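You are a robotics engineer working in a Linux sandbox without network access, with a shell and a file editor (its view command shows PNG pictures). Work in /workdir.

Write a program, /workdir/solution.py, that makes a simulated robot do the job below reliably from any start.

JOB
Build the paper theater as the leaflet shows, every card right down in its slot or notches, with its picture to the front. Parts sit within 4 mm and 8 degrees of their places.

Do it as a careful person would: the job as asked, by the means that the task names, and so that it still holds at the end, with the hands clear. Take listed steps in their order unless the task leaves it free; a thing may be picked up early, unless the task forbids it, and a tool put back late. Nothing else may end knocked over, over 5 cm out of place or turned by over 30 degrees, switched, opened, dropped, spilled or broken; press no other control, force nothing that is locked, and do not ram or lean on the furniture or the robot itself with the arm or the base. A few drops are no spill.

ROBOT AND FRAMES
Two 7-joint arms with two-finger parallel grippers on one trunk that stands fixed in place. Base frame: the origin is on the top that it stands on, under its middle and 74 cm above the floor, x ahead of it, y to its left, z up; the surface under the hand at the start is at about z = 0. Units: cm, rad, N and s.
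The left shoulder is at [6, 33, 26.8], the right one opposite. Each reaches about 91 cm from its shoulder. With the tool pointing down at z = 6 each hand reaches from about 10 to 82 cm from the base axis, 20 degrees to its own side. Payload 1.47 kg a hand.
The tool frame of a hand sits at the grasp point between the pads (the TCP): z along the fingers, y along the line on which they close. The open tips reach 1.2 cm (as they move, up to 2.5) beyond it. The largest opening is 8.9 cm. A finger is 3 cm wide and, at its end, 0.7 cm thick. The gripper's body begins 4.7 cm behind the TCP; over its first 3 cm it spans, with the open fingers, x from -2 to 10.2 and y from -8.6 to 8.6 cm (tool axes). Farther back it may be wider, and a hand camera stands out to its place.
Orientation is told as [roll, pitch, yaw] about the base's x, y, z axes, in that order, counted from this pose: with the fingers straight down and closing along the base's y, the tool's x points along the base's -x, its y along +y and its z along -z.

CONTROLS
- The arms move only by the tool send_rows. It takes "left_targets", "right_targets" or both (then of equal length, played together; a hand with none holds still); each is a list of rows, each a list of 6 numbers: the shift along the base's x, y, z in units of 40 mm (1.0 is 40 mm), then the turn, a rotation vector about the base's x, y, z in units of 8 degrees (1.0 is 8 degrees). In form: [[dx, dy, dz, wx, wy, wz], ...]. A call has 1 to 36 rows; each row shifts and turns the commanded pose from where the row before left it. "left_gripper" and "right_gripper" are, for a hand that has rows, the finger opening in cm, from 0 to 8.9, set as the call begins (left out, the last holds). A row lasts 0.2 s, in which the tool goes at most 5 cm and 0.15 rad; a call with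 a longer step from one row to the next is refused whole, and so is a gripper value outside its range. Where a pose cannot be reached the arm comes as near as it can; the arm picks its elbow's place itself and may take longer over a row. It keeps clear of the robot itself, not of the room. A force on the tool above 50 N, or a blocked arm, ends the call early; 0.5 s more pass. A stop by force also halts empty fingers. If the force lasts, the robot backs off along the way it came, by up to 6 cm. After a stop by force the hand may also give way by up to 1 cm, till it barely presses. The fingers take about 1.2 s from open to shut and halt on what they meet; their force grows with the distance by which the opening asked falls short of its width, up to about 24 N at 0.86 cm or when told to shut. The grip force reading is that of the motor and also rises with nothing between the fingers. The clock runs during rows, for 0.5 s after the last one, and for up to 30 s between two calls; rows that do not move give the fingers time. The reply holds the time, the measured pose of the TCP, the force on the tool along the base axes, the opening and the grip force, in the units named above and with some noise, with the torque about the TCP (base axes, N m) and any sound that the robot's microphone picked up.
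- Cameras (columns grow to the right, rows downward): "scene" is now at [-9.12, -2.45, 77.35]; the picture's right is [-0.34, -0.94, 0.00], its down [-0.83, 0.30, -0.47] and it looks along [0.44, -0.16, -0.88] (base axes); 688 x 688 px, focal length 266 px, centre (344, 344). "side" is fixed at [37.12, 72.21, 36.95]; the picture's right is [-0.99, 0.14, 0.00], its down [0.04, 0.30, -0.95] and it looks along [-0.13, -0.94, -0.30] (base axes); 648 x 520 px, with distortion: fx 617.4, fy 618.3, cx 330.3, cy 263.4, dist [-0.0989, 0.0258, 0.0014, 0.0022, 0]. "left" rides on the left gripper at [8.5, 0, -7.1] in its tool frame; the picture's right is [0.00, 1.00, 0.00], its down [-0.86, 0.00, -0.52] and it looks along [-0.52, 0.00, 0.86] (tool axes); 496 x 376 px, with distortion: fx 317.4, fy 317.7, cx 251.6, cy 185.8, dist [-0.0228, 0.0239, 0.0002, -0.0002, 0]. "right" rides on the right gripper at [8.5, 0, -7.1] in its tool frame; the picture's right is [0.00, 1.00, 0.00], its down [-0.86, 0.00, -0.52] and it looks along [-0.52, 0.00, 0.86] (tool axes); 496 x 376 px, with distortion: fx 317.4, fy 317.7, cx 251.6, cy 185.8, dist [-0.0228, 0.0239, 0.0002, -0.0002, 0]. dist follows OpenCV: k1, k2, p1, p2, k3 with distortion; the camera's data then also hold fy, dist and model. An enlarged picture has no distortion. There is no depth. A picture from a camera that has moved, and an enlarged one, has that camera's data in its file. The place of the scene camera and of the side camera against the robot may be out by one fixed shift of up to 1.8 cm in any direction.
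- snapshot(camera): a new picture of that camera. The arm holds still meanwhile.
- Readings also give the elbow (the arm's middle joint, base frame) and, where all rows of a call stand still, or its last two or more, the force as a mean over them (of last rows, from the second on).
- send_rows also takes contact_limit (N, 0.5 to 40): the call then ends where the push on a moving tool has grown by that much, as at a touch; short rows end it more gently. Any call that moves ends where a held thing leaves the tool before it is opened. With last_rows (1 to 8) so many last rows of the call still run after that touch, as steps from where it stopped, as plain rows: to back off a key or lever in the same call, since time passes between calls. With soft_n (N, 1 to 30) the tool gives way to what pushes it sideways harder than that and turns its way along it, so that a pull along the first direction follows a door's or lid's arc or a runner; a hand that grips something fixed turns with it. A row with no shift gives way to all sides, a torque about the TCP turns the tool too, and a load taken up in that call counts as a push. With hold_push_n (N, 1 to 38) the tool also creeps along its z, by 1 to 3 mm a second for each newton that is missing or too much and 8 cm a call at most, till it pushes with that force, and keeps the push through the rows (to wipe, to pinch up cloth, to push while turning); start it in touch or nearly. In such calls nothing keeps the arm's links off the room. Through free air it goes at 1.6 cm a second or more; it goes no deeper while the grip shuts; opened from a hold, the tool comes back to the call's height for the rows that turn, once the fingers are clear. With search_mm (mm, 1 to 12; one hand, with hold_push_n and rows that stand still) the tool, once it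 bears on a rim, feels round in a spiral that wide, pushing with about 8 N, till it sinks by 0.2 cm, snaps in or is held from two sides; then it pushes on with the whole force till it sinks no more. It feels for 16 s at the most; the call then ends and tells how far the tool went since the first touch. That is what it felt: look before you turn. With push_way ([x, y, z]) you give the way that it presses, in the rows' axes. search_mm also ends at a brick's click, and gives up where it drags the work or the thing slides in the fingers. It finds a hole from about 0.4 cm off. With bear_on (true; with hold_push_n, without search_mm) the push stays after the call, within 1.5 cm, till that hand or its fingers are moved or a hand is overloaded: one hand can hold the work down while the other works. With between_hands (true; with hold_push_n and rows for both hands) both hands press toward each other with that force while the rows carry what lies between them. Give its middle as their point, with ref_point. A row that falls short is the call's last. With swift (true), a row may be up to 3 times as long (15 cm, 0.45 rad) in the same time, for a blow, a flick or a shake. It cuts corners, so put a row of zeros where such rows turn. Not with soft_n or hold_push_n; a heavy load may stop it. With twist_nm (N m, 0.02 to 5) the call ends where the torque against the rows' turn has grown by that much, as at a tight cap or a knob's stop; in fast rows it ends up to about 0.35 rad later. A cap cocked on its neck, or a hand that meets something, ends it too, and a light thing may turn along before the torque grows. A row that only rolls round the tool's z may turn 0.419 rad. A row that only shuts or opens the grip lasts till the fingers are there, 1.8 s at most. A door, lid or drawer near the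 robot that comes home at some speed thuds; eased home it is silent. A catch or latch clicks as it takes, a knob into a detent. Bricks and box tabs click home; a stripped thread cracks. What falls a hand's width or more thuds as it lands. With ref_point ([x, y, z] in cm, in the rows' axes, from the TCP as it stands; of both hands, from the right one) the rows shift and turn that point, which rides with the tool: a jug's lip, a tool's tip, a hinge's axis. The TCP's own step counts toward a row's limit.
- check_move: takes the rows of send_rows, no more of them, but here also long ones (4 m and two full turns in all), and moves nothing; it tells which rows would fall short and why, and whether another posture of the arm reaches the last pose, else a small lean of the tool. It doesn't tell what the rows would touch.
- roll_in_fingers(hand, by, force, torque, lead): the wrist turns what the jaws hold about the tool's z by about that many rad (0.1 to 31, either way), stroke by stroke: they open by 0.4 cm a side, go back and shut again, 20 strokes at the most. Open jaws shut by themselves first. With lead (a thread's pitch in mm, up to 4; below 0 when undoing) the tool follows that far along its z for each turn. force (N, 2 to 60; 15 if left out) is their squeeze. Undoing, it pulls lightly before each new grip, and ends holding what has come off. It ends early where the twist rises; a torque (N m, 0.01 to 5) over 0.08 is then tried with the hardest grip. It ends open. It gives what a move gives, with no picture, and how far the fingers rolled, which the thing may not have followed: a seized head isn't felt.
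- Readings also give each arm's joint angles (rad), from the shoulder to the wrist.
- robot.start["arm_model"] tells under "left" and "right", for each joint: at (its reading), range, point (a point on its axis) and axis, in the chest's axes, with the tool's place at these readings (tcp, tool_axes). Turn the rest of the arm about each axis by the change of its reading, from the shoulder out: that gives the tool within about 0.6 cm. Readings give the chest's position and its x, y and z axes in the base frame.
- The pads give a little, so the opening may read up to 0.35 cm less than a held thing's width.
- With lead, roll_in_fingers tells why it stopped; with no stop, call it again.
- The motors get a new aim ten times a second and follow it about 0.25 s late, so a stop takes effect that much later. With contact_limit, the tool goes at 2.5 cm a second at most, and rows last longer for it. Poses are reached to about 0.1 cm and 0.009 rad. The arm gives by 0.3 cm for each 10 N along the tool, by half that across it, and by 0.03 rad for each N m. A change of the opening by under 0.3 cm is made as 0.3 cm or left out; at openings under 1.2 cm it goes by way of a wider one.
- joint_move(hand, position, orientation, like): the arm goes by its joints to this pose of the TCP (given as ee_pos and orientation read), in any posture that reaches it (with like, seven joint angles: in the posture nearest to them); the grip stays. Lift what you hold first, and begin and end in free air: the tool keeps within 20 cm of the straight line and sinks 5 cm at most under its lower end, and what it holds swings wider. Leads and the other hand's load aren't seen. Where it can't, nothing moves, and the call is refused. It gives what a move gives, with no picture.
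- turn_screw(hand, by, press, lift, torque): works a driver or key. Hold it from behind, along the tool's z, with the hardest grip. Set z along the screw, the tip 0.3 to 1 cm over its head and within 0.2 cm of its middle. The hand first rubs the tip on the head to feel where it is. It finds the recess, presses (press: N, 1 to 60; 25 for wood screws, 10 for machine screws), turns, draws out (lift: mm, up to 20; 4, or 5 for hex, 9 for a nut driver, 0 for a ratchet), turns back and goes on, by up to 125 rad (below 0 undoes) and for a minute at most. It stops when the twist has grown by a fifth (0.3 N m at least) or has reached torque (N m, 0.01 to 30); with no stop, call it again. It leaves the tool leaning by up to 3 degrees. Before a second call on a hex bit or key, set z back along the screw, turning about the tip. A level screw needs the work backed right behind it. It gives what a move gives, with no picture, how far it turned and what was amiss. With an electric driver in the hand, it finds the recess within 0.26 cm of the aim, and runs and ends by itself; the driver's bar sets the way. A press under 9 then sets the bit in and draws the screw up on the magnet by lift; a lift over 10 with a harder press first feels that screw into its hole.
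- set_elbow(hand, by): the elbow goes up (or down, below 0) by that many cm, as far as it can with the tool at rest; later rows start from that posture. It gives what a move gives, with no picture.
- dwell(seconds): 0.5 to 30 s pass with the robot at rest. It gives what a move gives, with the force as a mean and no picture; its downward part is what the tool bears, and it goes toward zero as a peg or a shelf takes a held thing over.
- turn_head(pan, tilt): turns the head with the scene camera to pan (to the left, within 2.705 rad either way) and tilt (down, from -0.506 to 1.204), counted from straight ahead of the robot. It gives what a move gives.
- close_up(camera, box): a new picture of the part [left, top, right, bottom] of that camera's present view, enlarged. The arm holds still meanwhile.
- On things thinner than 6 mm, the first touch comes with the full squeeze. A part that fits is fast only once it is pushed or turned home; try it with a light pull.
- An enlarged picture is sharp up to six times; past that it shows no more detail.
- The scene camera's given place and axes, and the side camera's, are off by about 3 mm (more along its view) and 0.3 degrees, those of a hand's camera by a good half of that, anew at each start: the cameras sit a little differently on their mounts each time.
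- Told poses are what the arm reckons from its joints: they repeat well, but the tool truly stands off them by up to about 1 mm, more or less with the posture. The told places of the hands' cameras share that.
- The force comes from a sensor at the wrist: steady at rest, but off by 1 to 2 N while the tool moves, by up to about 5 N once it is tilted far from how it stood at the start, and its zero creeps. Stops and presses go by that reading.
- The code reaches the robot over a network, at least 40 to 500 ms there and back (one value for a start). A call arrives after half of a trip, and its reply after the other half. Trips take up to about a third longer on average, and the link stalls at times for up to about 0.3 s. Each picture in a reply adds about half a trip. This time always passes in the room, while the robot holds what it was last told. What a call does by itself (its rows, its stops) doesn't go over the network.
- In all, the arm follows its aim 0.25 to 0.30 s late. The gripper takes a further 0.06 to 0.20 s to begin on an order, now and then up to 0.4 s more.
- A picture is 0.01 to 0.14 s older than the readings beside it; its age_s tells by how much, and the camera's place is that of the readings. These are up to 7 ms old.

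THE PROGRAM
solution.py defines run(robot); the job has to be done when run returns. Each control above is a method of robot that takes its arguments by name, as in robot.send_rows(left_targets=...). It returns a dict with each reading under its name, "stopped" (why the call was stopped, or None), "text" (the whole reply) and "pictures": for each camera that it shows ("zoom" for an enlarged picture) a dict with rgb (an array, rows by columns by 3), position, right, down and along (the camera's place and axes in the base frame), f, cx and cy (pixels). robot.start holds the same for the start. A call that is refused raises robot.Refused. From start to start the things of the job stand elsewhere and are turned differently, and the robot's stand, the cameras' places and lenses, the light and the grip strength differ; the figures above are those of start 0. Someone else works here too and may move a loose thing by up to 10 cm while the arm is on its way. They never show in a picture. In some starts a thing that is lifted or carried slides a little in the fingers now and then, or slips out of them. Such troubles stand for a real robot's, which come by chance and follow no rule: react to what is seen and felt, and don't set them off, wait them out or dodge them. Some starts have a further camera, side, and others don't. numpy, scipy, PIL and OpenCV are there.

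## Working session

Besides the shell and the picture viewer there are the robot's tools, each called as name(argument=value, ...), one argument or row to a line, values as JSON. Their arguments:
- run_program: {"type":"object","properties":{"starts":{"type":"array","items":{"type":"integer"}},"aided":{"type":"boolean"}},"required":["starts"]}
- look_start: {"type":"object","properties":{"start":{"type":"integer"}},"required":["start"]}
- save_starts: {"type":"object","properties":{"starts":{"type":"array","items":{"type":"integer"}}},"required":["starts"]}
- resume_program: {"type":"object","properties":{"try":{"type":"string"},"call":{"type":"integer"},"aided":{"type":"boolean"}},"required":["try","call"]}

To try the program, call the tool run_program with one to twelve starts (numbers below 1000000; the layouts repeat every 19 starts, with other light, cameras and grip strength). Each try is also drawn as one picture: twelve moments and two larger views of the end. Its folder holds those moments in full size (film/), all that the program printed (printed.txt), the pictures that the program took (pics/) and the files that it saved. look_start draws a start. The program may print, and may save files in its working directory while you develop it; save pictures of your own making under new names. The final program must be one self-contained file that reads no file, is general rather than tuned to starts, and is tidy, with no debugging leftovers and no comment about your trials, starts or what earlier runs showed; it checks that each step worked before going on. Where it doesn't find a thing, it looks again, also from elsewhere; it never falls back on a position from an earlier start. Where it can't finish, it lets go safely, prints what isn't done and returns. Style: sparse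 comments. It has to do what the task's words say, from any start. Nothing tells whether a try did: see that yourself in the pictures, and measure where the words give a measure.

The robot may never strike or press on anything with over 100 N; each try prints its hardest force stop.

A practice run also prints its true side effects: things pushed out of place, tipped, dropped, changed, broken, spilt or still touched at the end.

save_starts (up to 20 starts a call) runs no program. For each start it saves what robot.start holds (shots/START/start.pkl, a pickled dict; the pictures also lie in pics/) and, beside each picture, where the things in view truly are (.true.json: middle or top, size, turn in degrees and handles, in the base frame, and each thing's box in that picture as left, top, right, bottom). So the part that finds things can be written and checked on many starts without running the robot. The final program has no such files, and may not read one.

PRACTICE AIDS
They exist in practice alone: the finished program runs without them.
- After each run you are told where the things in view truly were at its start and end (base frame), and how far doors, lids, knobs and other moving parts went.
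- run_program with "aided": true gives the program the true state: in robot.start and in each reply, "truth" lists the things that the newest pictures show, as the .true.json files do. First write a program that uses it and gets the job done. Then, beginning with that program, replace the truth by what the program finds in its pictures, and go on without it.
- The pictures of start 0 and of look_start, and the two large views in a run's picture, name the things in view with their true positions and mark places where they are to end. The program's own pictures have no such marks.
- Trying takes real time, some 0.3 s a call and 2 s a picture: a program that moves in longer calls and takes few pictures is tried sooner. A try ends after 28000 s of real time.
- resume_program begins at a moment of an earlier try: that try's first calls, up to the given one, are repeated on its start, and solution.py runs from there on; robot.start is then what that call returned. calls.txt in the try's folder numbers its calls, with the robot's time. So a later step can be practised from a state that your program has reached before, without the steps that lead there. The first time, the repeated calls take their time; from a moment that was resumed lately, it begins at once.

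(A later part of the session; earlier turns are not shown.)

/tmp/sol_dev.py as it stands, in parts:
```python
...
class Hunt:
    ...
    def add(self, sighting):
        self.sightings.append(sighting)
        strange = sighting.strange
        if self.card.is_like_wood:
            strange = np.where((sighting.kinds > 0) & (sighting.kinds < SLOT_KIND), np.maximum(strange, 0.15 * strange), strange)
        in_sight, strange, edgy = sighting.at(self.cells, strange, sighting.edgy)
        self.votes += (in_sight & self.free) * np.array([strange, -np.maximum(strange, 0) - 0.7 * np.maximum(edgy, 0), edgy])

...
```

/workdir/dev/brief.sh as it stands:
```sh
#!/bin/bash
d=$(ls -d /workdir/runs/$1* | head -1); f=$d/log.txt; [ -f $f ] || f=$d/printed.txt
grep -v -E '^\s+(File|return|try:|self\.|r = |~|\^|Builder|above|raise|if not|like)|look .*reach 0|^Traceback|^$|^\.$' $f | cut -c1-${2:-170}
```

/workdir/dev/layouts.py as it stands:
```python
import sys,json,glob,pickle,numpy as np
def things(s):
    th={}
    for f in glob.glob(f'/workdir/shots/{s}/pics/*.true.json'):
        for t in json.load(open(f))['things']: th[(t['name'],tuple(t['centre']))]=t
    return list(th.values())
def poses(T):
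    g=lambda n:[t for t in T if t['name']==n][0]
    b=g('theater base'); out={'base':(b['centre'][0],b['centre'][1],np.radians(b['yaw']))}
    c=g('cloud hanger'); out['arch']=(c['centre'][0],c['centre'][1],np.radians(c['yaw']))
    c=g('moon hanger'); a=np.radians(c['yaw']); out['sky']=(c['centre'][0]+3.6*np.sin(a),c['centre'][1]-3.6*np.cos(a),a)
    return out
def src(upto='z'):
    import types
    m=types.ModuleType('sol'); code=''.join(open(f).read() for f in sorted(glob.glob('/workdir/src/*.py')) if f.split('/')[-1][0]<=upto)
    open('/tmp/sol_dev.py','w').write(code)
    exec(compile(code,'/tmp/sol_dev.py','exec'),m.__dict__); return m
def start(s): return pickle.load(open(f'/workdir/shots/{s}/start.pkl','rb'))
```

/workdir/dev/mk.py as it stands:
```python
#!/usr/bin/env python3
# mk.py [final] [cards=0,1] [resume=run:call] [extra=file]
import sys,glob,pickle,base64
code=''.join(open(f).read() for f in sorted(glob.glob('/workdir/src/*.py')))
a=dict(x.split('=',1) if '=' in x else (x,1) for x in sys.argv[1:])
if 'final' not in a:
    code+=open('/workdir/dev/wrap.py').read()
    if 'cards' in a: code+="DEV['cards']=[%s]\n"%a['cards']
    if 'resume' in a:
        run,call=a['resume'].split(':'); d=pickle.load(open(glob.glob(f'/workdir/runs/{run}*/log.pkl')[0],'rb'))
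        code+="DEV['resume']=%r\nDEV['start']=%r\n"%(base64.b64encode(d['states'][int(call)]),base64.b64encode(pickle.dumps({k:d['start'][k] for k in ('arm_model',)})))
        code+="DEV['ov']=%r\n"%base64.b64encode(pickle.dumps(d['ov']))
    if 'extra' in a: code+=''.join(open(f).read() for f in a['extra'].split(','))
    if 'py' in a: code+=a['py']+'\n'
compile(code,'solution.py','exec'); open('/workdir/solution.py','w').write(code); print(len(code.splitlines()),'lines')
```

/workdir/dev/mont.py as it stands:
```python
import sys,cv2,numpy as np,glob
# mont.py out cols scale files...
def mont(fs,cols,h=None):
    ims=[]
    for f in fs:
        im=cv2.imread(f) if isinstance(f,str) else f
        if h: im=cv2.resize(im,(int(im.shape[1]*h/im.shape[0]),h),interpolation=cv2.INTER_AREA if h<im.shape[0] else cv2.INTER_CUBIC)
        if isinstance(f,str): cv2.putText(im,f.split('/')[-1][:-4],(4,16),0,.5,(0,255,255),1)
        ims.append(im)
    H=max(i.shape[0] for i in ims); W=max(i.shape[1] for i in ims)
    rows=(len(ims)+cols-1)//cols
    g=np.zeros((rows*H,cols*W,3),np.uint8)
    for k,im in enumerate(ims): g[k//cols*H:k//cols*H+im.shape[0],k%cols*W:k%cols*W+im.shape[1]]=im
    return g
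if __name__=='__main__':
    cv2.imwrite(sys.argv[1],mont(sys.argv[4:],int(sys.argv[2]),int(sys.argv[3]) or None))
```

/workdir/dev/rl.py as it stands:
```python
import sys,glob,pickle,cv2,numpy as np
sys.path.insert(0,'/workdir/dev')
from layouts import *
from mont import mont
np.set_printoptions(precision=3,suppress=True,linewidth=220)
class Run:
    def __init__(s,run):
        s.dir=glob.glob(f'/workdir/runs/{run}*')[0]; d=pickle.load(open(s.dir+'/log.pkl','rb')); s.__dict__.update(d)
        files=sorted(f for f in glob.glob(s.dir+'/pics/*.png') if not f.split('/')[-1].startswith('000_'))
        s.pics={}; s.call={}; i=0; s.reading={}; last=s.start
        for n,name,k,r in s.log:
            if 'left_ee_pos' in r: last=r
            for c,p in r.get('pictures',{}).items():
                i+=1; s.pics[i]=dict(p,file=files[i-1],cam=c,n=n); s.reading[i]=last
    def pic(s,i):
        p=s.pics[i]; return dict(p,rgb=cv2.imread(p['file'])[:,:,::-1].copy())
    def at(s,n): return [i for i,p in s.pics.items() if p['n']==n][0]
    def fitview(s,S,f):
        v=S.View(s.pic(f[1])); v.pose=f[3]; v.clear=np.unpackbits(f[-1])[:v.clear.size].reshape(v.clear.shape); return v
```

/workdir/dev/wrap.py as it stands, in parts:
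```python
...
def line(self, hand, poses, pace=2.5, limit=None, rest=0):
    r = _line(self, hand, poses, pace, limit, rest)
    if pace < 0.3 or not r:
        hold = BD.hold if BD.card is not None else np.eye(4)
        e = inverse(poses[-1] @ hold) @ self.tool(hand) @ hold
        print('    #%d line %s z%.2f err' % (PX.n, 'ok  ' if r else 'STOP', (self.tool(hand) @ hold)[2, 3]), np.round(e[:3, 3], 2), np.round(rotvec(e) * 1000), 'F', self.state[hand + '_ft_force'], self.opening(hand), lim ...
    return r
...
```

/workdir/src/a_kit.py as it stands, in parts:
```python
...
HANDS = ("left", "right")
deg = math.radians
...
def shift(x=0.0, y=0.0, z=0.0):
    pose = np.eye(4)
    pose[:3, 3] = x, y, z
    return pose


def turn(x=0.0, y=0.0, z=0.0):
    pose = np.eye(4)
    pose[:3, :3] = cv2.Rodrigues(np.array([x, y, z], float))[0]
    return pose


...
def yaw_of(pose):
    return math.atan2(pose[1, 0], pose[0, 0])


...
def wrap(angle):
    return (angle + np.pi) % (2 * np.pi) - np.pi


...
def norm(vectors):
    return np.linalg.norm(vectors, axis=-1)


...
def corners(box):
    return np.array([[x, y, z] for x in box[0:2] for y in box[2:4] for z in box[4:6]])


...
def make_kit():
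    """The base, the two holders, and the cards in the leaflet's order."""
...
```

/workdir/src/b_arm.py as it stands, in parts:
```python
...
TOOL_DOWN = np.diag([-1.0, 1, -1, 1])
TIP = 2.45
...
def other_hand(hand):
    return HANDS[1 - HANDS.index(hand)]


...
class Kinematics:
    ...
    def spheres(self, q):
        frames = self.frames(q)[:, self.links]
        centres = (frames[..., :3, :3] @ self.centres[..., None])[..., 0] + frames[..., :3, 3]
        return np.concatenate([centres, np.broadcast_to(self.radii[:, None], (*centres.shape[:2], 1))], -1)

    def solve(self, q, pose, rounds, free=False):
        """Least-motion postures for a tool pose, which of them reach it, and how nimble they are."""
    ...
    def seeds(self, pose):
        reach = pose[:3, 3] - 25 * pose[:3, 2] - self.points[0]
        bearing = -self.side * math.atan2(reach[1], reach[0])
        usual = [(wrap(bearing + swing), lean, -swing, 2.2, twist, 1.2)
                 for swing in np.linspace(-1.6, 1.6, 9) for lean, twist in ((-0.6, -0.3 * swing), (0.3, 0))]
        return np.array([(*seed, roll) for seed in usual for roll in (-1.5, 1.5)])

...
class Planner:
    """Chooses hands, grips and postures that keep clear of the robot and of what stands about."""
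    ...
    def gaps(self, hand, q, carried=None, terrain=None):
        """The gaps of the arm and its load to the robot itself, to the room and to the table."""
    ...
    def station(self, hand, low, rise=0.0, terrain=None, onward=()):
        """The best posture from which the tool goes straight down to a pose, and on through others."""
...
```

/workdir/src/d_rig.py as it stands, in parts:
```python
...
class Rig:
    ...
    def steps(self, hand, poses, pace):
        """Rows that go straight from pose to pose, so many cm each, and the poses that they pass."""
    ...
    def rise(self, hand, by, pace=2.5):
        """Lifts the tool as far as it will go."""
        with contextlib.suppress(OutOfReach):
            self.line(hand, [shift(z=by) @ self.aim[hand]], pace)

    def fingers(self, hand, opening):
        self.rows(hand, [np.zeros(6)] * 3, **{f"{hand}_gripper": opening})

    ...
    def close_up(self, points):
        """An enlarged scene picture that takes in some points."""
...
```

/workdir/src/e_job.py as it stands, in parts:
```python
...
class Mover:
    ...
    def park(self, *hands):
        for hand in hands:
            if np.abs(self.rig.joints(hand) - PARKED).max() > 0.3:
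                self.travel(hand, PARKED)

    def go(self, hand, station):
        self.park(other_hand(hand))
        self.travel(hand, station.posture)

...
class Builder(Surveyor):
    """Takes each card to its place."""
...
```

View /workdir/runs/020_start6/film.png

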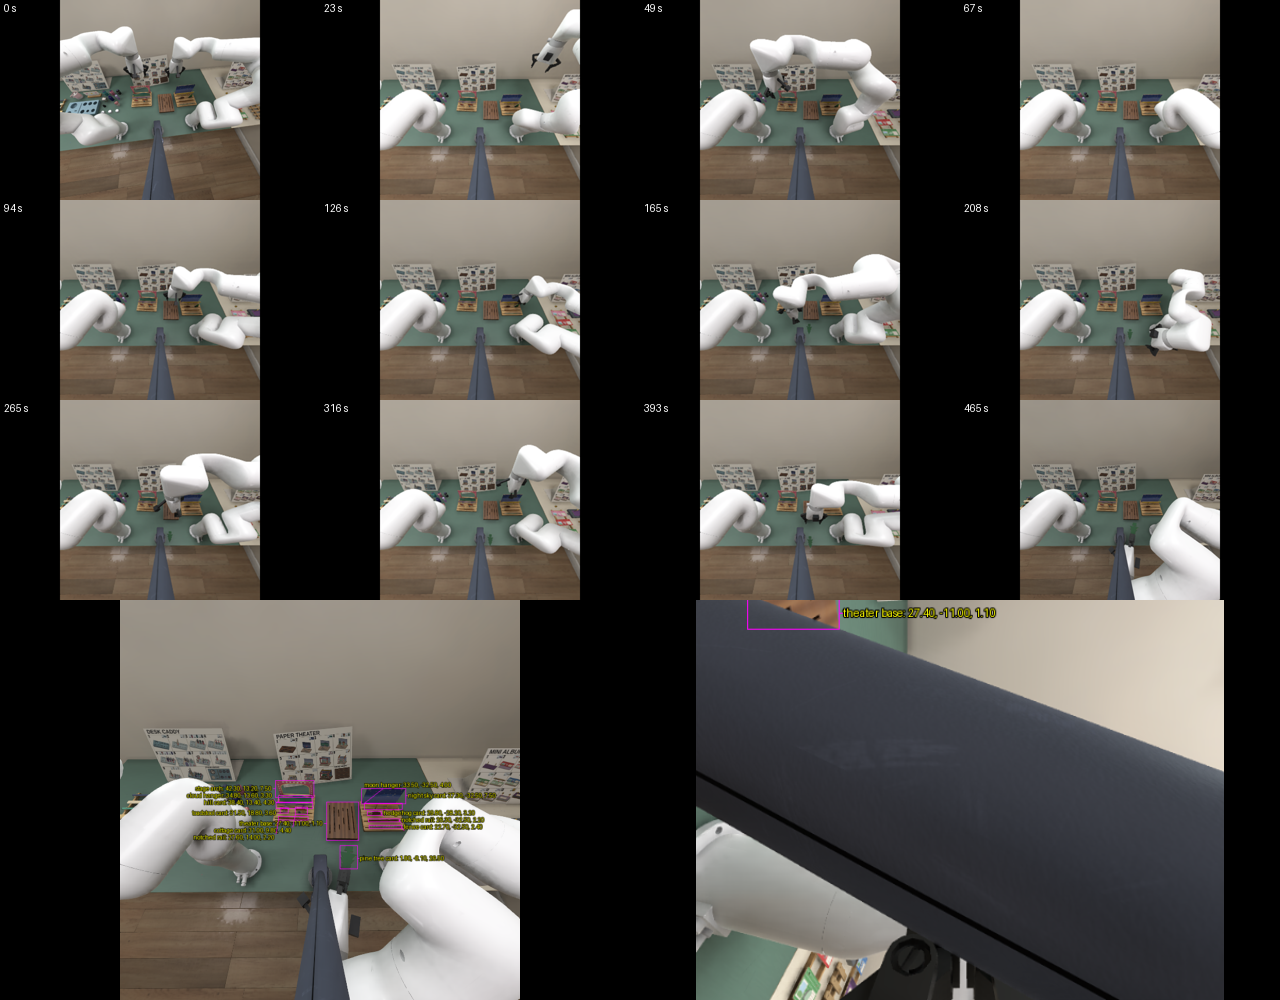

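```bash
cd /workdir && export OMP_NUM_THREADS=1 OPENBLAS_NUM_THREADS=1; bash dev/brief.sh 020_start13 190 | tail -n +71 | grep -v REFUSED | head -40; cat > /tmp/a.py <<'E'
import sys; sys.path.insert(0,'/workdir/dev')
from rl import *
S=src('d')
for run in ('020_start6','020_start13'):
    R=Run(run); base,H,C=S.make_kit(); P=S.Planner(R.start,base,C)
    print(np.array(R.start['arm_model']['left']['range']).T)
    for f in R.fits[:14]:
        if f[0]=='board': print(f[1],f[2],f[7][0][:2,3],'%.0f q%.2f n%d'%(np.degrees(S.yaw_of(f[7][0])),f[7][1],f[7][2]))
    seen=set()
    for n,name,k,r in R.log:
        t=[v for key,v in r.items() if 'out of reach' in key]
        if t:
            hand='left' if 'left_targets' in k else 'right'; q=np.array(r[hand+'_joint angles']); arm=P.arms[hand]
            if tuple(q.round(1)) in seen: continue
            seen.add(tuple(q.round(1)))
            sp=arm.spheres(q[None])[0]; oth=P.arms[S.other_hand(hand)].spheres(np.array(r[S.other_hand(hand)+'_joint angles'])[None])[0]
            def near(a,b):
                d=S.norm(a[:,None,:3]-b[None,:,:3])-a[:,None,3]-b[None,:,3]; i,j=np.unravel_index(d.argmin(),d.shape); return '%.1f[%d,%d]'%(d.min(),i,j)
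            print(n,hand,q,t[0][7:70],'mast',near(sp,S.MAST_SPHERES),'other',near(sp,oth),'self',near(sp[18:],sp[:10]),'tcp',r[hand+'_ee_pos'])
E
python3 /tmp/a.py
```

```text
>> recover pine tree #229 t560
  #237 verdict n2 r1.05 l0.24 c(-0.8 8.2 0.6) n[-0.14 -0.14 -0.98] up[-0.97  0.23  0.11] mid [-1.4  8.3  0.7] T[-1.6, 8.4, 0.2] y76 t90
  #246 verdict n4 r0.61 l0.08 c(-0.9 8.2 0.1) n[0. 0. 1.] up[-0.97  0.24  0.  ] mid [-1.5  8.3  0.2] T[-1.6, 8.4, 0.2] y76 t90
  #258 verdict n7 r0.65 l0.09 c(-0.9 8.2 0.2) n[-0. -0. -1.] up[-0.97  0.24  0.  ] mid [-1.5  8.3  0.2] T[-1.6, 8.4, 0.2] y76 t90
  #266 verdict n9 r0.67 l0.11 c(-0.9 8.2 0.1) n[-0. -0. -1.] up[-0.97  0.25  0.  ] mid [-1.5  8.3  0.2] T[-1.6, 8.4, 0.2] y76 t90
  #269 found theater base (26.33 17.56 -38.67°)
  #270 found holder of the night sky (21.46 -13.94 -94.91°)
  #271 found holder of the stage arch (38.23 40.91 -104.78°)
  #280 verdict n3 r0.89 l0.05 c(-0.9 8.4 1.1) n[ 0.03 -0.52 -0.86] up[-0.97  0.21 -0.16] mid [-1.4  8.5  1. ] T[-1.6, 8.4, 0.2] y76 t90
  #288 verdict n5 r0.76 l0.26 c(-1.0 8.1 1.0) n[ 0.06 -0.37 -0.93] up[-0.95  0.26 -0.16] mid [-1.6  8.3  0.9] T[-1.6, 8.4, 0.2] y76 t90
   SHORT #299 row 7 (row 7: the arm would meet the robot's body; short by 2.3 cm and 0.035 rad)
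  #308 verdict n7 r0.63 l0.01 c(-0.9 8.2 0.4) n[-0.04 -0.1  -0.99] up[-0.97  0.24  0.02] mid [-1.5  8.3  0.4] T[-1.6, 8.4, 0.2] y76 t90
  #318 verdict n10 r0.72 l0.03 c(-0.8 8.2 1.1) n[-0.29 -0.35 -0.89] up[-0.95  0.22  0.23] mid [-1.3  8.3  1.3] T[-1.6, 8.4, 0.2] y76 t90
  grasp left c23.1 lean 0 tip(-0.9 7.6) pitch 40 z[ 0.74 -0.19 -0.64] -> theater base
  #328 shut False 2.16 [-0.2, 0.2, -0.9]
   ! #329 advance: Trouble the fingers did not close on the fallen card
>> recover pine tree #329 t774
  #339 verdict n2 r0.74 l0.12 c(-1.0 8.2 0.2) n[-0. -0. -1.] up[-0.97  0.24  0.  ] mid [-1.6  8.4  0.2] T[-1.7, 8.4, 0.2] y76 t90
  #348 verdict n4 r0.57 l0.02 c(-1.1 8.2 0.1) n[0. 0. 1.] up[-0.97  0.25  0.  ] mid [-1.6  8.3  0.2] T[-1.7, 8.4, 0.2] y76 t90
  #360 verdict n7 r0.61 l0.06 c(-1.1 8.2 0.1) n[-0. -0. -1.] up[-0.97  0.24  0.  ] mid [-1.6  8.3  0.2] T[-1.7, 8.4, 0.2] y76 t90
  #368 verdict n9 r0.63 l0.10 c(-1.1 8.2 0.2) n[-0. -0. -1.] up[-0.97  0.25  0.  ] mid [-1.6  8.3  0.2] T[-1.7, 8.4, 0.2] y76 t90
  #371 found theater base (26.33 17.55 -38.65°)
  #372 found holder of the night sky (21.46 -13.94 -94.92°)
  #373 found holder of the stage arch (38.23 40.91 -104.78°)
  #382 verdict n3 r0.85 l0.09 c(-1.3 7.9 2.2) n[ 0.29 -0.15 -0.94] up[-0.91  0.28 -0.32] mid [-1.8  8.1  2. ] T[-1.7, 8.4, 0.2] y76 t90
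  #391 verdict n5 r0.66 l0.19 c(-1.1 8.4 1.0) n[0.07 0.51 0.86] up[-0.97  0.22 -0.05] mid [-1.7  8.5  1. ] T[-1.7, 8.4, 0.2] y76 t90
   SHORT #399 row 7 (row 7: the arm would meet the robot's body; short by 1.1 cm and 0.017 rad)
  #407 verdict n7 r0.75 l0.29 c(-1.0 8.3 0.8) n[-0.07 -0.37 -0.93] up[-0.97  0.24 -0.02] mid [-1.6  8.5  0.7] T[-1.7, 8.4, 0.2] y76 t90
  grasp left c28.0 lean -0 tip(-0.9 7.6) pitch 40 z[ 0.7  -0.42 -0.58] -> theater base
  #417 shut False 2.21 [-0.1, 0.4, -0.8]
   ! #418 advance: Trouble the fingers did not close on the fallen card
>> recover pine tree #418 t967
  #427 verdict n2 r0.93 l0.38 c(-0.5 8.1 0.2) n[-0. -0. -1.] up[-0.96  0.27  0.  ] mid [-1.1  8.3  0.2] T[-1.2, 8.4, 0.2] y74 t90
  no grasp
  slide left c13.0 n5 o0.0 lean 0 edge -4.98 to c(-2.3 9.2 0.2) n[ 0. -0. -1.] up[-0.97 -0.26  0.  ]
    #434 line STOP z2.74 err [-0.04 -0.03 -1.49] [1. 2. 2.] F [-0.5, 0.1, 0.3] 0.0 3
    #435 wiped err [ 0.02 -0.02 -0.02] [ 3. -4. -2.] F [1.2, 0.7, 4.0]
>> recover pine tree #437 t1025
  #446 verdict n2 r1.21 l0.51 c(-1.9 8.8 0.1) n[-0.  0. -1.] up[-1.   -0.05  0.  ] mid [-2.5  8.7  0.2] T[-2.6, 8.8, 0.2] y93 t90
  grasp left c3.8 lean 15 tip(-0.2 7.5) pitch -0 z[ 0.98 -0.21 -0.  ] -> theater base
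[[-3.054 -2.025 -3.054 -0.052 -3.054 -1.658 -3.054]
 [ 3.054  2.059  3.054  3.159  3.054  3.107  3.054]]
2 base [ 28.542 -11.245] -1 q1.00 n287
2 base [ 28.571 -11.257] 179 q0.78 n259
2 base [ 33.566 -27.611] 0 q0.24 n82
2 base [ 32.881 -27.659] 180 q0.16 n59
2 base [32.026 13.803] 87 q0.48 n147
2 base [32.064 13.83 ] -93 q0.48 n143
2 sky [ 29.576 -10.448] -1 q0.43 n83
2 sky [ 29.547 -12.64 ] 179 q0.40 n64
2 sky [ 31.15  -33.005] 90 q0.82 n52
2 sky [ 31.023 -30.977] -90 q0.23 n58
2 sky [35.926 13.739] 87 q0.91 n69
2 sky [35.949 13.762] -93 q0.89 n122
2 arch [ 29.576 -10.448] -1 q0.43 n81
2 arch [ 29.556 -12.379] 179 q0.16 n52
104 left [ 0.99  -0.122  0.602  2.187  0.077  1.059  0.407] row 8: the arm would meet the other arm; short by 0.7 cm and 0. mast 5.1[36,10] other 1.8[23,11] self 19.5[0,7] tcp [4.19, -10.45, 21.64]
165 right [ 1.508 -0.271  0.045  2.286  0.117  1.365  0.37 ] row 2: the arm would meet the robot's body; short by 0.6 cm and mast 1.4[31,9] other 6.3[23,11] self 19.5[0,9] tcp [4.04, 0.11, 22.99]
189 right [ 1.648 -0.309 -0.059  2.246  0.077  1.428  0.314] row 2: the arm would meet the robot's body; short by 1.6 cm and mast 1.0[31,9] other 6.6[23,11] self 20.0[0,9] tcp [3.53, -0.21, 25.59]
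212 right [ 2.433  0.262 -0.047  1.995 -0.562  2.185  0.944] row 4: the arm would meet the robot's body; short by 1.0 cm and mast -0.5[28,10] other 20.4[34,9] self 20.2[15,4] tcp [-3.04, -6.55, 27.22]
[[-3.054 -2.025 -3.054 -0.052 -3.054 -1.658 -3.054]
 [ 3.054  2.059  3.054  3.159  3.054  3.107  3.054]]
2 base [22.439 14.298] 141 q0.61 n236
2 base [22.434 14.293] -39 q1.00 n265
2 base [ 21.546 -12.767] 85 q0.39 n136
2 base [ 21.543 -12.764] -95 q0.41 n138
2 base [ 23.868 -10.013] 176 q0.19 n65
2 base [ 23.891 -10.012] -4 q0.19 n70
2 sky [ 22.823 -12.869] 85 q0.80 n82
2 sky [ 22.812 -12.87 ] -95 q1.00 n130
2 sky [22.419 13.524] 141 q0.44 n34
2 sky [23.703 15.059] -39 q0.35 n47
2 sky [ 23.865 -13.338] 177 q0.14 n27
2 sky [ 25.291 -15.024] -5 q0.37 n41
2 arch [ 22.832 -12.87 ] 85 q0.80 n98
2 arch [ 22.797 -12.868] -95 q0.76 n132
174 left [ 2.286  0.15   0.026  2.014 -0.482  2.019 -1.829] row 5: the arm would meet the robot's body; short by 1.5 cm and mast -1.1[28,10] other 20.7[36,10] self 21.3[15,4] tcp [-3.12, 5.49, 25.65]
215 left [ 2.032 -0.572 -0.103  2.197 -0.187  1.885 -0.344] row 8: the arm would meet the robot's body; short by 0.5 cm and mast -0.8[34,12] other 17.7[23,12] self 15.6[15,4] tcp [3.0, 11.14, 34.52]
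229 left [ 2.063 -0.583 -0.096  2.197 -0.229  1.883 -0.4  ] row 8: the arm would meet the robot's body; short by 0.5 cm and mast -1.0[34,12] other 18.7[23,12] self 16.0[15,4] tcp [3.19, 10.85, 34.9]
299 right [-3.061  1.103 -1.768  1.785  0.824  1.67  -1.492] row 7: the arm would meet the robot's body; short by 2.3 cm and mast -0.1[19,15] other 11.4[23,13] self 24.3[0,9] tcp [-12.47, 10.16, 23.05]
399 right [-2.777 -0.138 -1.037  1.841 -0.089  1.494 -0.49 ] row 7: the arm would meet the robot's body; short by 1.1 cm and mast -0.1[19,17] other 23.9[20,13] self 24.3[0,9] tcp [-25.92, -4.32, 31.6]
460 left [ 2.396  0.047  0.119  2.272 -0.747  2.119  0.916] row 2: the arm would meet the robot's body; short by 1.7 cm and mast -1.2[34,10] other 21.6[34,10] self 18.7[15,4] tcp [-0.08, 7.59, 28.98]
```

```bash
cd /workdir && cat > dev/x_fric.py <<'E'

def tr(b, name):
    b.rig.close_up(corners((0, 25, -15, 25, 0, 0)))
    t = [t for t in b.rig.state['truth'] if t['name'].startswith(name)][0]; return np.array(t['centre']), deg(t['yaw'])
def build(b):
    h = 'left'; rig = b.rig; b.park(*HANDS); c, yaw = tr(b, 'pine')
    def tool(c, yaw, ly=0, lx=0):
        up = np.array([-math.sin(yaw), math.cos(yaw), 0]); return shift(*(c - up * 0.3)[:2], 0.3) @ turn(z=yaw + (0 if math.cos(yaw) > 0 else np.pi)) @ turn(y=ly) @ turn(x=lx) @ TOOL_DOWN @ shift(z=-TIP)
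    b.go(h, b.planner.station(h, tool(c, yaw), 15))
    for k, (o, F, pace, ly, lx, rot) in enumerate([(2.5, 5, 0.7, 0, 0, 0), (0, 5, 0.7, 0, 0, 0), (2.5, 2, 0.7, 0, 0, 0), (2.5, 12, 0.7, 0, 0, 0), (2.5, 5, 0.2, 0, 0, 0), (2.5, 5, 2, 0, 0, 0), (2.5, 5, 0.7, 0.4, 0, 0), (0, 5, 0.7, 0, 0.4, 0),
            (0, 12, 0.7, 0, 0, 0), (0, 2, 0.7, 0, 0, 0), (1.2, 5, 0.7, 0, 0, 0), (0, 5, 0.7, 0, 0, 0.6), (2.5, 5, 0.7, 0, 0, -0.6), (2.5, 12, 0.7, 0, 0, 0.6)]):
        first = tool(c, yaw, ly, lx); rig.fingers(h, o)
        rig.line(h, [shift(z=8) @ first, shift(z=1.5) @ first], 1.5); rig.line(h, [shift(z=-1.5) @ first], 0.2, 3)
        goal = np.array([8, 10 if c[1] < 7 else 4, 0.2]); way = (goal - c) * (1, 1, 0); way *= 4 / norm(way) * (not rot)
        a = rig.aim[h]; end = shift(*way) @ shift(*a[:3, 3]) @ turn(z=rot) @ shift(*-a[:3, 3]) @ a
        rows, _ = rig.steps(h, [end], pace)
        rig.rows(h, [np.zeros(6)] * 4 + rows + [np.zeros(6)], hold_push_n=F, push_way=[0, 0, -1]); f = rig.state[h + '_ft_force']; z = rig.tool(h)[2, 3]; rig.aim[h] = rig.tool(h)
        rig.rise(h, 2, 0.5); rig.line(h, [shift(6, 8, 12) @ rig.aim[h]])
        c2, y2 = tr(b, 'pine'); print('o%.1f F%d pace %.1f ly %.1f lx %.1f' % (o, F, pace, ly, lx), 'way', np.round(way, 1), 'rot %.0f' % math.degrees(rot), 'got', np.round(c2 - c, 1), 'ratio %.2f' % ((c2 - c) @ way / 16), 'turn %.0f' % math.degrees(wrap(y2 - yaw)), f, 'z %.2f' % z); c, yaw = c2, y2
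Builder.build = build
E
python3 dev/mk.py resume=020_start13:79 extra=dev/x_fric.py
```

```text
2421 lines
```

resume_program(
  try="020_start13",
  call=79,
  aided=true,
)

```text
start 13: the program ran to its end; ended at 161 s after 4 calls; force stops 0; side effects: none; picture: runs/021_start13/film.png
truly, at the start (base frame, cm): theater base middle [21.0, 13.2, 1.1], turned -39.0 degrees; night sky card middle [28.7, -14.5, 7.5], turned -95.0 degrees; hill card middle [41.5, 40.0, 4.3], turned -105.0 degrees; pine tree card middle [20.9, -19.1, 5.2], turned -95.0 degrees; cottage card middle [33.6, 38.0, 4.4], turned -105.0 degrees; hedgehog card middle [21.7, -9.6, 3.2], turned -95.0 degrees; toadstool card middle [35.8, 46.7, 3.6], turned -105.0 degrees; fence card middle [14.1, -13.3, 2.4], turned -95.0 degrees; stage arch middle [45.3, 39.1, 7.5], turned -105.0 degrees; notched rail middle [31.1, 42.8, 2.2], turned -105.0 degrees; notched rail middle [17.7, -13.6, 2.2], turned -95.0 degrees; moon hanger middle [24.9, -14.2, 4.0], turned -95.0 degrees; cloud hanger middle [38.0, 40.9, 3.3], turned -105.0 degrees; leaflet middle [63.3, 2.5, 13.3], turned -90.0 degrees; mini mister middle [38.3, 58.5, 4.1], turned -90.0 degrees; card holder middle [38.0, 40.9, 0.9], turned -105.0 degrees
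truly, at the end (base frame, cm): theater base middle [21.0, 13.2, 1.1], turned -39.0 degrees; night sky card middle [28.7, -14.5, 7.5], turned -95.0 degrees; hill card middle [41.5, 40.0, 4.3], turned -105.0 degrees; pine tree card middle [8.3, 4.2, 0.2], turned 121.0 degrees; cottage card middle [33.6, 38.0, 4.4], turned -105.0 degrees; hedgehog card middle [21.7, -9.6, 3.2], turned -95.0 degrees; toadstool card middle [35.8, 46.7, 3.6], turned -105.0 degrees; fence card middle [14.1, -13.3, 2.4], turned -95.0 degrees; stage arch middle [45.3, 39.1, 7.5], turned -105.0 degrees; notched rail middle [31.1, 42.8, 2.2], turned -105.0 degrees; notched rail middle [17.7, -13.6, 2.2], turned -95.0 degrees; moon hanger middle [24.9, -14.2, 4.0], turned -95.0 degrees; cloud hanger middle [38.0, 40.9, 3.3], turned -105.0 degrees; heart page middle [13.8, -60.3, 1.5], turned -88.0 degrees; flower page middle [22.8, -60.3, 1.5], turned -92.0 degrees; page rest middle [13.8, -60.3, 0.6], turned -90.0 degrees
Traceback (most recent call last): TRUTH bad=12: BAD night 23.34 -22.78 -0.20 y-56 t2 | BAD hil END t160 calls 4 pics 2 cpu 0
```

```bash
cd /workdir && bash dev/brief.sh 021 190 | grep -v 'line STOP'
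```

```text
    builder.build()
    b.go(h, b.planner.station(h, tool(c, yaw), 15))
    if np.abs(self.rig.joints(hand) - posture).max() < 0.03:
TypeError: unsupported operand type(s) for -: 'float' and 'NoneType'
TRUTH bad=12: BAD night 23.34 -22.78 -0.20 y-56 t2 | BAD hill -0.79 30.13 -0.15 y-66 t0 | BAD pine 0.33 -16.17 -5.15 y160 t90 | BAD cottage -9.10 26.03 -0.15 y-66 t0 | BAD hedgehog 16.02 -16
END t160 calls 4 pics 2 cpu 0
```

```bash
cd /workdir && sed -i 's/(0 if math.cos(yaw) > 0 else np.pi)/(np.pi if math.cos(yaw) > 0 else 0)/' dev/x_fric.py && python3 dev/mk.py resume=020_start13:79 extra=dev/x_fric.py
```

```text
2421 lines
```

resume_program(
  try="020_start13",
  call=79,
  aided=true,
)

```text
start 13: the program ran to its end; ended at 161 s after 4 calls; force stops 0; side effects: none; picture: runs/022_start13/film.png
truly, at the start (base frame, cm): theater base middle [21.0, 13.2, 1.1], turned -39.0 degrees; night sky card middle [28.7, -14.5, 7.5], turned -95.0 degrees; hill card middle [41.5, 40.0, 4.3], turned -105.0 degrees; pine tree card middle [20.9, -19.1, 5.2], turned -95.0 degrees; cottage card middle [33.6, 38.0, 4.4], turned -105.0 degrees; hedgehog card middle [21.7, -9.6, 3.2], turned -95.0 degrees; toadstool card middle [35.8, 46.7, 3.6], turned -105.0 degrees; fence card middle [14.1, -13.3, 2.4], turned -95.0 degrees; stage arch middle [45.3, 39.1, 7.5], turned -105.0 degrees; notched rail middle [31.1, 42.8, 2.2], turned -105.0 degrees; notched rail middle [17.7, -13.6, 2.2], turned -95.0 degrees; moon hanger middle [24.9, -14.2, 4.0], turned -95.0 degrees; cloud hanger middle [38.0, 40.9, 3.3], turned -105.0 degrees; leaflet middle [63.3, 2.5, 13.3], turned -90.0 degrees; mini mister middle [38.3, 58.5, 4.1], turned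 -90.0 degrees; card holder middle [38.0, 40.9, 0.9], turned -105.0 degrees
truly, at the end (base frame, cm): theater base middle [21.0, 13.2, 1.1], turned -39.0 degrees; night sky card middle [28.7, -14.5, 7.5], turned -95.0 degrees; hill card middle [41.5, 40.0, 4.3], turned -105.0 degrees; pine tree card middle [8.3, 4.2, 0.2], turned 121.0 degrees; cottage card middle [33.6, 38.0, 4.4], turned -105.0 degrees; hedgehog card middle [21.7, -9.6, 3.2], turned -95.0 degrees; toadstool card middle [35.8, 46.7, 3.6], turned -105.0 degrees; fence card middle [14.1, -13.3, 2.4], turned -95.0 degrees; stage arch middle [45.3, 39.1, 7.5], turned -105.0 degrees; notched rail middle [31.1, 42.8, 2.2], turned -105.0 degrees; notched rail middle [17.7, -13.6, 2.2], turned -95.0 degrees; moon hanger middle [24.9, -14.2, 4.0], turned -95.0 degrees; cloud hanger middle [38.0, 40.9, 3.3], turned -105.0 degrees; heart page middle [13.8, -60.3, 1.5], turned -88.0 degrees; flower page middle [22.8, -60.3, 1.5], turned -92.0 degrees; page rest middle [13.8, -60.3, 0.6], turned -90.0 degrees
Traceback (most recent call last): TRUTH bad=12: BAD night 23.34 -22.78 -0.20 y-56 t2 | BAD hil END t160 calls 4 pics 2 cpu 1
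```

```bash
cd /workdir && bash dev/brief.sh 022 150 | grep -v -E 'line STOP|TRUTH'
```

```text
    builder.build()
    b.go(h, b.planner.station(h, tool(c, yaw), 15))
    if np.abs(self.rig.joints(hand) - posture).max() < 0.03:
TypeError: unsupported operand type(s) for -: 'float' and 'NoneType'
END t160 calls 4 pics 2 cpu 1
```

```bash
cd /workdir && export OMP_NUM_THREADS=1 OPENBLAS_NUM_THREADS=1; cat > /tmp/a.py <<'E'
import sys; sys.path.insert(0,'/workdir/dev')
from rl import *
S=src('d'); R=Run('020_start13'); base,H,C=S.make_kit(); P=S.Planner(R.start,base,C)
for h in S.HANDS:
  print(h,[ (y,round(P.station(h,S.shift(8.5,4.4,2.75)@S.turn(z=np.radians(y))@S.TOOL_DOWN,15).cost,1)) for y in range(1,360,30)])
E
python3 /tmp/a.py
```

```text
left [(1, 99), (31, 99), (61, 99), (91, 99), (121, 99), (151, 99), (181, 99), (211, 99), (241, 99), (271, 99), (301, 99), (331, 99)]
right [(1, 99), (31, 99), (61, 99), (91, 99), (121, 99), (151, 99), (181, 99), (211, 99), (241, 99), (271, 99), (301, 99), (331, 99)]
```

```bash
cd /workdir && sed -i "s/h = 'left'/h = 'right'/; s/goal = np.array(\[8, 10 if c\[1\] < 7 else 4, 0.2\])/goal = np.array([10, -9 if c[1] < -12 else -17, 0.2])/; s/shift(6, 8, 12)/shift(4, -8, 14)/; s/corners((0, 25, -15, 25, 0, 0))/corners((0, 20, -22, 0, 0, 0))/" dev/x_fric.py && python3 dev/mk.py resume=020_start6:83 extra=dev/x_fric.py
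```

```text
2421 lines
```

resume_program(
  try="020_start6",
  call=83,
  aided=true,
)

```text
start 6: the program ran to its end; ended at 144 s after 4 calls; force stops 0; side effects: none; picture: runs/023_start6/film.png
truly, at the start (base frame, cm): theater base middle [27.4, -11.0, 1.1], turned -1.0 degrees; night sky card middle [37.3, -32.5, 7.5], turned -90.0 degrees; hill card middle [38.4, 13.4, 4.3], turned -93.0 degrees; pine tree card middle [29.9, -37.7, 5.2], turned -90.0 degrees; cottage card middle [31.0, 9.8, 4.4], turned -93.0 degrees; hedgehog card middle [29.8, -28.2, 3.2], turned -90.0 degrees; toadstool card middle [31.5, 18.8, 3.6], turned -93.0 degrees; fence card middle [22.7, -32.5, 2.4], turned -90.0 degrees; stage arch middle [42.3, 13.2, 7.5], turned -93.0 degrees; notched rail middle [27.6, 14.0, 2.2], turned -93.0 degrees; notched rail middle [26.3, -32.5, 2.2], turned -90.0 degrees; moon hanger middle [33.5, -32.5, 4.0], turned -90.0 degrees; cloud hanger middle [34.8, 13.6, 3.3], turned -93.0 degrees; card holder middle [29.9, -32.5, 0.9], turned -90.0 degrees; card holder middle [34.8, 13.6, 0.9], turned -93.0 degrees; leaflet middle [61.9, 2.4, 13.3], turned -81.0 degrees
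truly, at the end (base frame, cm): theater base middle [27.4, -11.0, 1.1], turned -1.0 degrees; night sky card middle [37.3, -32.5, 7.5], turned -90.0 degrees; hill card middle [38.4, 13.4, 4.3], turned -93.0 degrees; pine tree card middle [8.3, -8.4, 0.2], turned -96.0 degrees; cottage card middle [31.0, 9.8, 4.4], turned -93.0 degrees; hedgehog card middle [29.8, -28.2, 3.2], turned -90.0 degrees; toadstool card middle [31.5, 18.8, 3.6], turned -93.0 degrees; fence card middle [22.7, -32.5, 2.4], turned -90.0 degrees; stage arch middle [42.3, 13.2, 7.5], turned -93.0 degrees; notched rail middle [27.6, 14.0, 2.2], turned -93.0 degrees; notched rail middle [26.3, -32.5, 2.2], turned -90.0 degrees; moon hanger middle [33.5, -32.5, 4.0], turned -90.0 degrees; cloud hanger middle [34.8, 13.6, 3.3], turned -93.0 degrees; dauber cap middle [24.3, 52.5, 1.0], turned 90.0 degrees
Traceback (most recent call last): TRUTH bad=12: BAD night 10.27 -27.32 -0.20 y-89 t2 | BAD hil END t143 calls 4 pics 2 cpu 0
```

```bash
cd /workdir && bash dev/brief.sh 023 150 | grep -v -E 'line STOP|TRUTH'
```

```text
    builder.build()
    b.go(h, b.planner.station(h, tool(c, yaw), 15))
    if np.abs(self.rig.joints(hand) - posture).max() < 0.03:
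TypeError: unsupported operand type(s) for -: 'float' and 'NoneType'
END t143 calls 4 pics 2 cpu 0
```

```bash
cd /workdir && export OMP_NUM_THREADS=1 OPENBLAS_NUM_THREADS=1; cat > /tmp/a.py <<'E'
import sys; sys.path.insert(0,'/workdir/dev')
from rl import *
S=src('d'); R=Run('020_start6'); base,H,C=S.make_kit(); P=S.Planner(R.start,base,C)
for h in S.HANDS:
  for p in ((8.5,-8.4),(10,-12),(14,-8),(20,-8)):
    print(h,p,[round(P.station(h,S.shift(*p,2.75)@S.turn(z=np.radians(y))@S.TOOL_DOWN,15).cost,1) for y in range(1,360,45)])
low=S.shift(8.5,-8.4,2.75)@S.turn(z=1.5)@S.TOOL_DOWN; arm=P.arms['right']
q,ok,n=arm.solve(arm.seeds(low),low,18,free=True); print(ok.sum(),q[ok][:5],[g[:5] for g in P.gaps('right',q[ok])])
E
python3 /tmp/a.py
```

```text
left (8.5, -8.4) [np.float64(6.7), np.float64(5.8), np.float64(8.1), np.float64(6.3), np.float64(6.7), np.float64(5.8), 99, 99]
left (10, -12) [np.float64(3.6), np.float64(3.6), np.float64(7.5), np.float64(3.6), np.float64(3.6), np.float64(3.6), np.float64(7.8), np.float64(6.3)]
left (14, -8) [np.float64(0.2), np.float64(0.5), np.float64(0.0), np.float64(1.3), np.float64(0.0), np.float64(0.5), np.float64(0.8), 99]
left (20, -8) [np.float64(0.0), np.float64(0.0), np.float64(0.0), np.float64(0.0), np.float64(0.0), np.float64(0.0), np.float64(0.2), np.float64(0.1)]
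right (8.5, -8.4) [np.float64(7.3), np.float64(6.6), np.float64(8.6), np.float64(7.2), np.float64(7.3), np.float64(6.6), 99, 99]
right (10, -12) [np.float64(2.5), np.float64(3.9), np.float64(3.0), np.float64(3.1), np.float64(2.5), np.float64(4.1), np.float64(10.7), np.float64(8.9)]
right (14, -8) [np.float64(0.6), np.float64(0.7), np.float64(0.6), np.float64(1.7), np.float64(0.4), np.float64(0.7), np.float64(0.4), 99]
right (20, -8) [np.float64(0.0), np.float64(0.0), np.float64(0.0), np.float64(0.0), np.float64(0.0), np.float64(0.0), np.float64(0.0), np.float64(0.1)]
32 [[ 0.956 -0.31   0.666  3.015  0.484  0.416  2.792]
 [ 0.398 -0.742  1.38   2.934  1.175  0.802  2.326]
 [-0.726  0.52   1.922  2.963 -0.966  0.603 -2.525]
 [-1.312  0.286  2.672  3.024 -0.339  0.394 -2.95 ]
 [ 1.047 -0.294  0.548  3.021  0.397  0.402  2.85 ]] [array([ 0.568, -0.917,  0.568,  0.568,  0.568]), array([3.768, 3.768, 3.768, 3.768, 3.768]), array([-0.05, -0.05, -0.05, -0.05, -0.05])]
```

```bash
cd /workdir && sed -i 's/(np.pi if math.cos(yaw) > 0 else 0)/(np.pi if math.sin(yaw) < 0 else 0)/' dev/x_fric.py && python3 dev/mk.py resume=020_start6:83 extra=dev/x_fric.py
```

```text
2421 lines
```

resume_program(
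  try="020_start6",
  call=83,
  aided=true,
)

```text
start 6: the program ran to its end; ended at 168 s after 14 calls; force stops 0; side effects: none; picture: runs/024_start6/film.png
truly, at the start (base frame, cm): theater base middle [27.4, -11.0, 1.1], turned -1.0 degrees; night sky card middle [37.3, -32.5, 7.5], turned -90.0 degrees; hill card middle [38.4, 13.4, 4.3], turned -93.0 degrees; pine tree card middle [29.9, -37.7, 5.2], turned -90.0 degrees; cottage card middle [31.0, 9.8, 4.4], turned -93.0 degrees; hedgehog card middle [29.8, -28.2, 3.2], turned -90.0 degrees; toadstool card middle [31.5, 18.8, 3.6], turned -93.0 degrees; fence card middle [22.7, -32.5, 2.4], turned -90.0 degrees; stage arch middle [42.3, 13.2, 7.5], turned -93.0 degrees; notched rail middle [27.6, 14.0, 2.2], turned -93.0 degrees; notched rail middle [26.3, -32.5, 2.2], turned -90.0 degrees; moon hanger middle [33.5, -32.5, 4.0], turned -90.0 degrees; cloud hanger middle [34.8, 13.6, 3.3], turned -93.0 degrees; card holder middle [29.9, -32.5, 0.9], turned -90.0 degrees; card holder middle [34.8, 13.6, 0.9], turned -93.0 degrees; leaflet middle [61.9, 2.4, 13.3], turned -81.0 degrees
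truly, at the end (base frame, cm): theater base middle [27.4, -11.0, 1.1], turned -1.0 degrees; night sky card middle [37.3, -32.5, 7.5], turned -90.0 degrees; hill card middle [38.4, 13.4, 4.3], turned -93.0 degrees; pine tree card middle [8.8, -11.3, 0.2], turned -97.0 degrees; cottage card middle [31.0, 9.8, 4.4], turned -93.0 degrees; hedgehog card middle [29.8, -28.2, 3.2], turned -90.0 degrees; toadstool card middle [31.5, 18.8, 3.6], turned -93.0 degrees; fence card middle [22.7, -32.5, 2.4], turned -90.0 degrees; stage arch middle [42.3, 13.2, 7.5], turned -93.0 degrees; notched rail middle [27.6, 14.0, 2.2], turned -93.0 degrees; notched rail middle [26.3, -32.5, 2.2], turned -90.0 degrees; moon hanger middle [33.5, -32.5, 4.0], turned -90.0 degrees; cloud hanger middle [34.8, 13.6, 3.3], turned -93.0 degrees; dauber cap middle [24.3, 52.5, 1.0], turned 90.0 degrees
Not finished, because the right arm fell short. Not in place TRUTH bad=12: BAD night 10.27 -27.32 -0.20 y-89 t2 | BAD hil END t168 calls 14 pics 2 cpu 0
```

```bash
cd /workdir && bash dev/brief.sh 024 150 | grep -v -E 'line STOP|TRUTH'
```

```text
   SHORT #11 row 5 (row 5: the arm would meet the robot's body; short by 0.7 cm and 0.0 rad)
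Not finished, because the right arm fell short. Not in place: night sky, hill, pine tree, cottage, hedgehog, toadstool, fence, stage arch, left rail, 
   SHORT #12 row 1 (row 1: the arm would meet the robot's body; short by 2.1 cm and 0.0 rad)
END t168 calls 14 pics 2 cpu 0
```

```bash
cd /workdir && sed -i "s/shift(4, -8, 14)/shift(10, 0, 14)/; s/goal = np.array(\[10, -9 if c\[1\] < -12 else -17, 0.2\])/goal = np.array([10.5, -7 if c[1] < -10.5 else -15, 0.2])/" dev/x_fric.py && python3 dev/mk.py resume=020_start6:83 extra=dev/x_fric.py
```

```text
2421 lines
```

resume_program(
  try="020_start6",
  call=83,
  aided=true,
)

```text
start 6: the program ran to its end; ended at 286 s after 74 calls; force stops 0; side effects: none; picture: runs/025_start6/film.png
truly, at the start (base frame, cm): theater base middle [27.4, -11.0, 1.1], turned -1.0 degrees; night sky card middle [37.3, -32.5, 7.5], turned -90.0 degrees; hill card middle [38.4, 13.4, 4.3], turned -93.0 degrees; pine tree card middle [29.9, -37.7, 5.2], turned -90.0 degrees; cottage card middle [31.0, 9.8, 4.4], turned -93.0 degrees; hedgehog card middle [29.8, -28.2, 3.2], turned -90.0 degrees; toadstool card middle [31.5, 18.8, 3.6], turned -93.0 degrees; fence card middle [22.7, -32.5, 2.4], turned -90.0 degrees; stage arch middle [42.3, 13.2, 7.5], turned -93.0 degrees; notched rail middle [27.6, 14.0, 2.2], turned -93.0 degrees; notched rail middle [26.3, -32.5, 2.2], turned -90.0 degrees; moon hanger middle [33.5, -32.5, 4.0], turned -90.0 degrees; cloud hanger middle [34.8, 13.6, 3.3], turned -93.0 degrees; card holder middle [29.9, -32.5, 0.9], turned -90.0 degrees; card holder middle [34.8, 13.6, 0.9], turned -93.0 degrees; leaflet middle [61.9, 2.4, 13.3], turned -81.0 degrees
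truly, at the end (base frame, cm): theater base middle [27.4, -11.0, 1.1], turned -1.0 degrees; night sky card middle [37.3, -32.5, 7.5], turned -90.0 degrees; hill card middle [38.4, 13.4, 4.3], turned -93.0 degrees; pine tree card middle [10.7, -13.2, 0.2], turned -95.0 degrees; cottage card middle [31.0, 9.8, 4.4], turned -93.0 degrees; hedgehog card middle [29.8, -28.2, 3.2], turned -90.0 degrees; toadstool card middle [31.5, 18.8, 3.6], turned -93.0 degrees; fence card middle [22.7, -32.5, 2.4], turned -90.0 degrees; stage arch middle [42.3, 13.2, 7.5], turned -93.0 degrees; notched rail middle [27.6, 14.0, 2.2], turned -93.0 degrees; notched rail middle [26.3, -32.5, 2.2], turned -90.0 degrees; moon hanger middle [33.5, -32.5, 4.0], turned -90.0 degrees; cloud hanger middle [34.8, 13.6, 3.3], turned -93.0 degrees; dauber cap middle [24.3, 52.5, 1.0], turned 90.0 degrees
Not finished, because the right arm fell short. Not in place TRUTH bad=12: BAD night 10.27 -27.32 -0.20 y-89 t2 | BAD hil END t286 calls 74 pics 11 cpu 1
```

```bash
cd /workdir && bash dev/brief.sh 025 150 | grep -v -E 'line STOP|TRUTH'
```

```text
o2.5 F5 pace 0.7 ly 0.0 lx 0.0 way [ 1.3 -3.8  0. ] rot 0 got [ 1.2 -3.4  0. ] ratio 0.90 turn 0 [-0.7, 2.6, 5.8] z 2.78
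o0.0 F5 pace 0.7 ly 0.0 lx 0.0 way [0.8 3.9 0. ] rot 0 got [0.4 2.  0. ] ratio 0.51 turn 0 [-0.5, -0.6, 4.1] z 2.73
o2.5 F2 pace 0.7 ly 0.0 lx 0.0 way [ 0.5 -4.   0. ] rot 0 got [ 0.3 -2.5  0. ] ratio 0.63 turn -1 [-0.2, 0.2, 1.1] z 2.82
o2.5 F12 pace 0.7 ly 0.0 lx 0.0 way [0.2 4.  0. ] rot 0 got [0.2 3.8 0. ] ratio 0.95 turn 0 [-0.5, -3.3, 9.3] z 2.79
o2.5 F5 pace 0.2 ly 0.0 lx 0.0 way [ 0.1 -4.   0. ] rot 0 got [ 0.  -3.3  0. ] ratio 0.82 turn 0 [0.1, 0.4, 4.6] z 2.79
o2.5 F5 pace 2.0 ly 0.0 lx 0.0 way [0.1 4.  0. ] rot 0 got [0.1 1.6 0. ] ratio 0.40 turn 2 [-0.2, -0.5, 2.7] z 2.79
o2.5 F5 pace 0.7 ly 0.4 lx 0.0 way [ 0. -4.  0.] rot 0 got [ 0.1 -2.9  0. ] ratio 0.73 turn 0 [0.5, 1.6, 4.3] z 3.14
o0.0 F5 pace 0.7 ly 0.0 lx 0.4 way [-0.1  4.   0. ] rot 0 got [-0.1  3.7  0. ] ratio 0.93 turn 0 [-0.8, 0.4, 4.1] z 2.75
o0.0 F12 pace 0.7 ly 0.0 lx 0.0 way [ 0. -4.  0.] rot 0 got [ 0.2 -3.8  0. ] ratio 0.95 turn 0 [0.4, 5.1, 11.0] z 2.73
Not finished, because the right arm fell short. Not in place: night sky, hill, pine tree, cottage, hedgehog, toadstool, fence, stage arch, left rail, 
END t286 calls 74 pics 11 cpu 1
```

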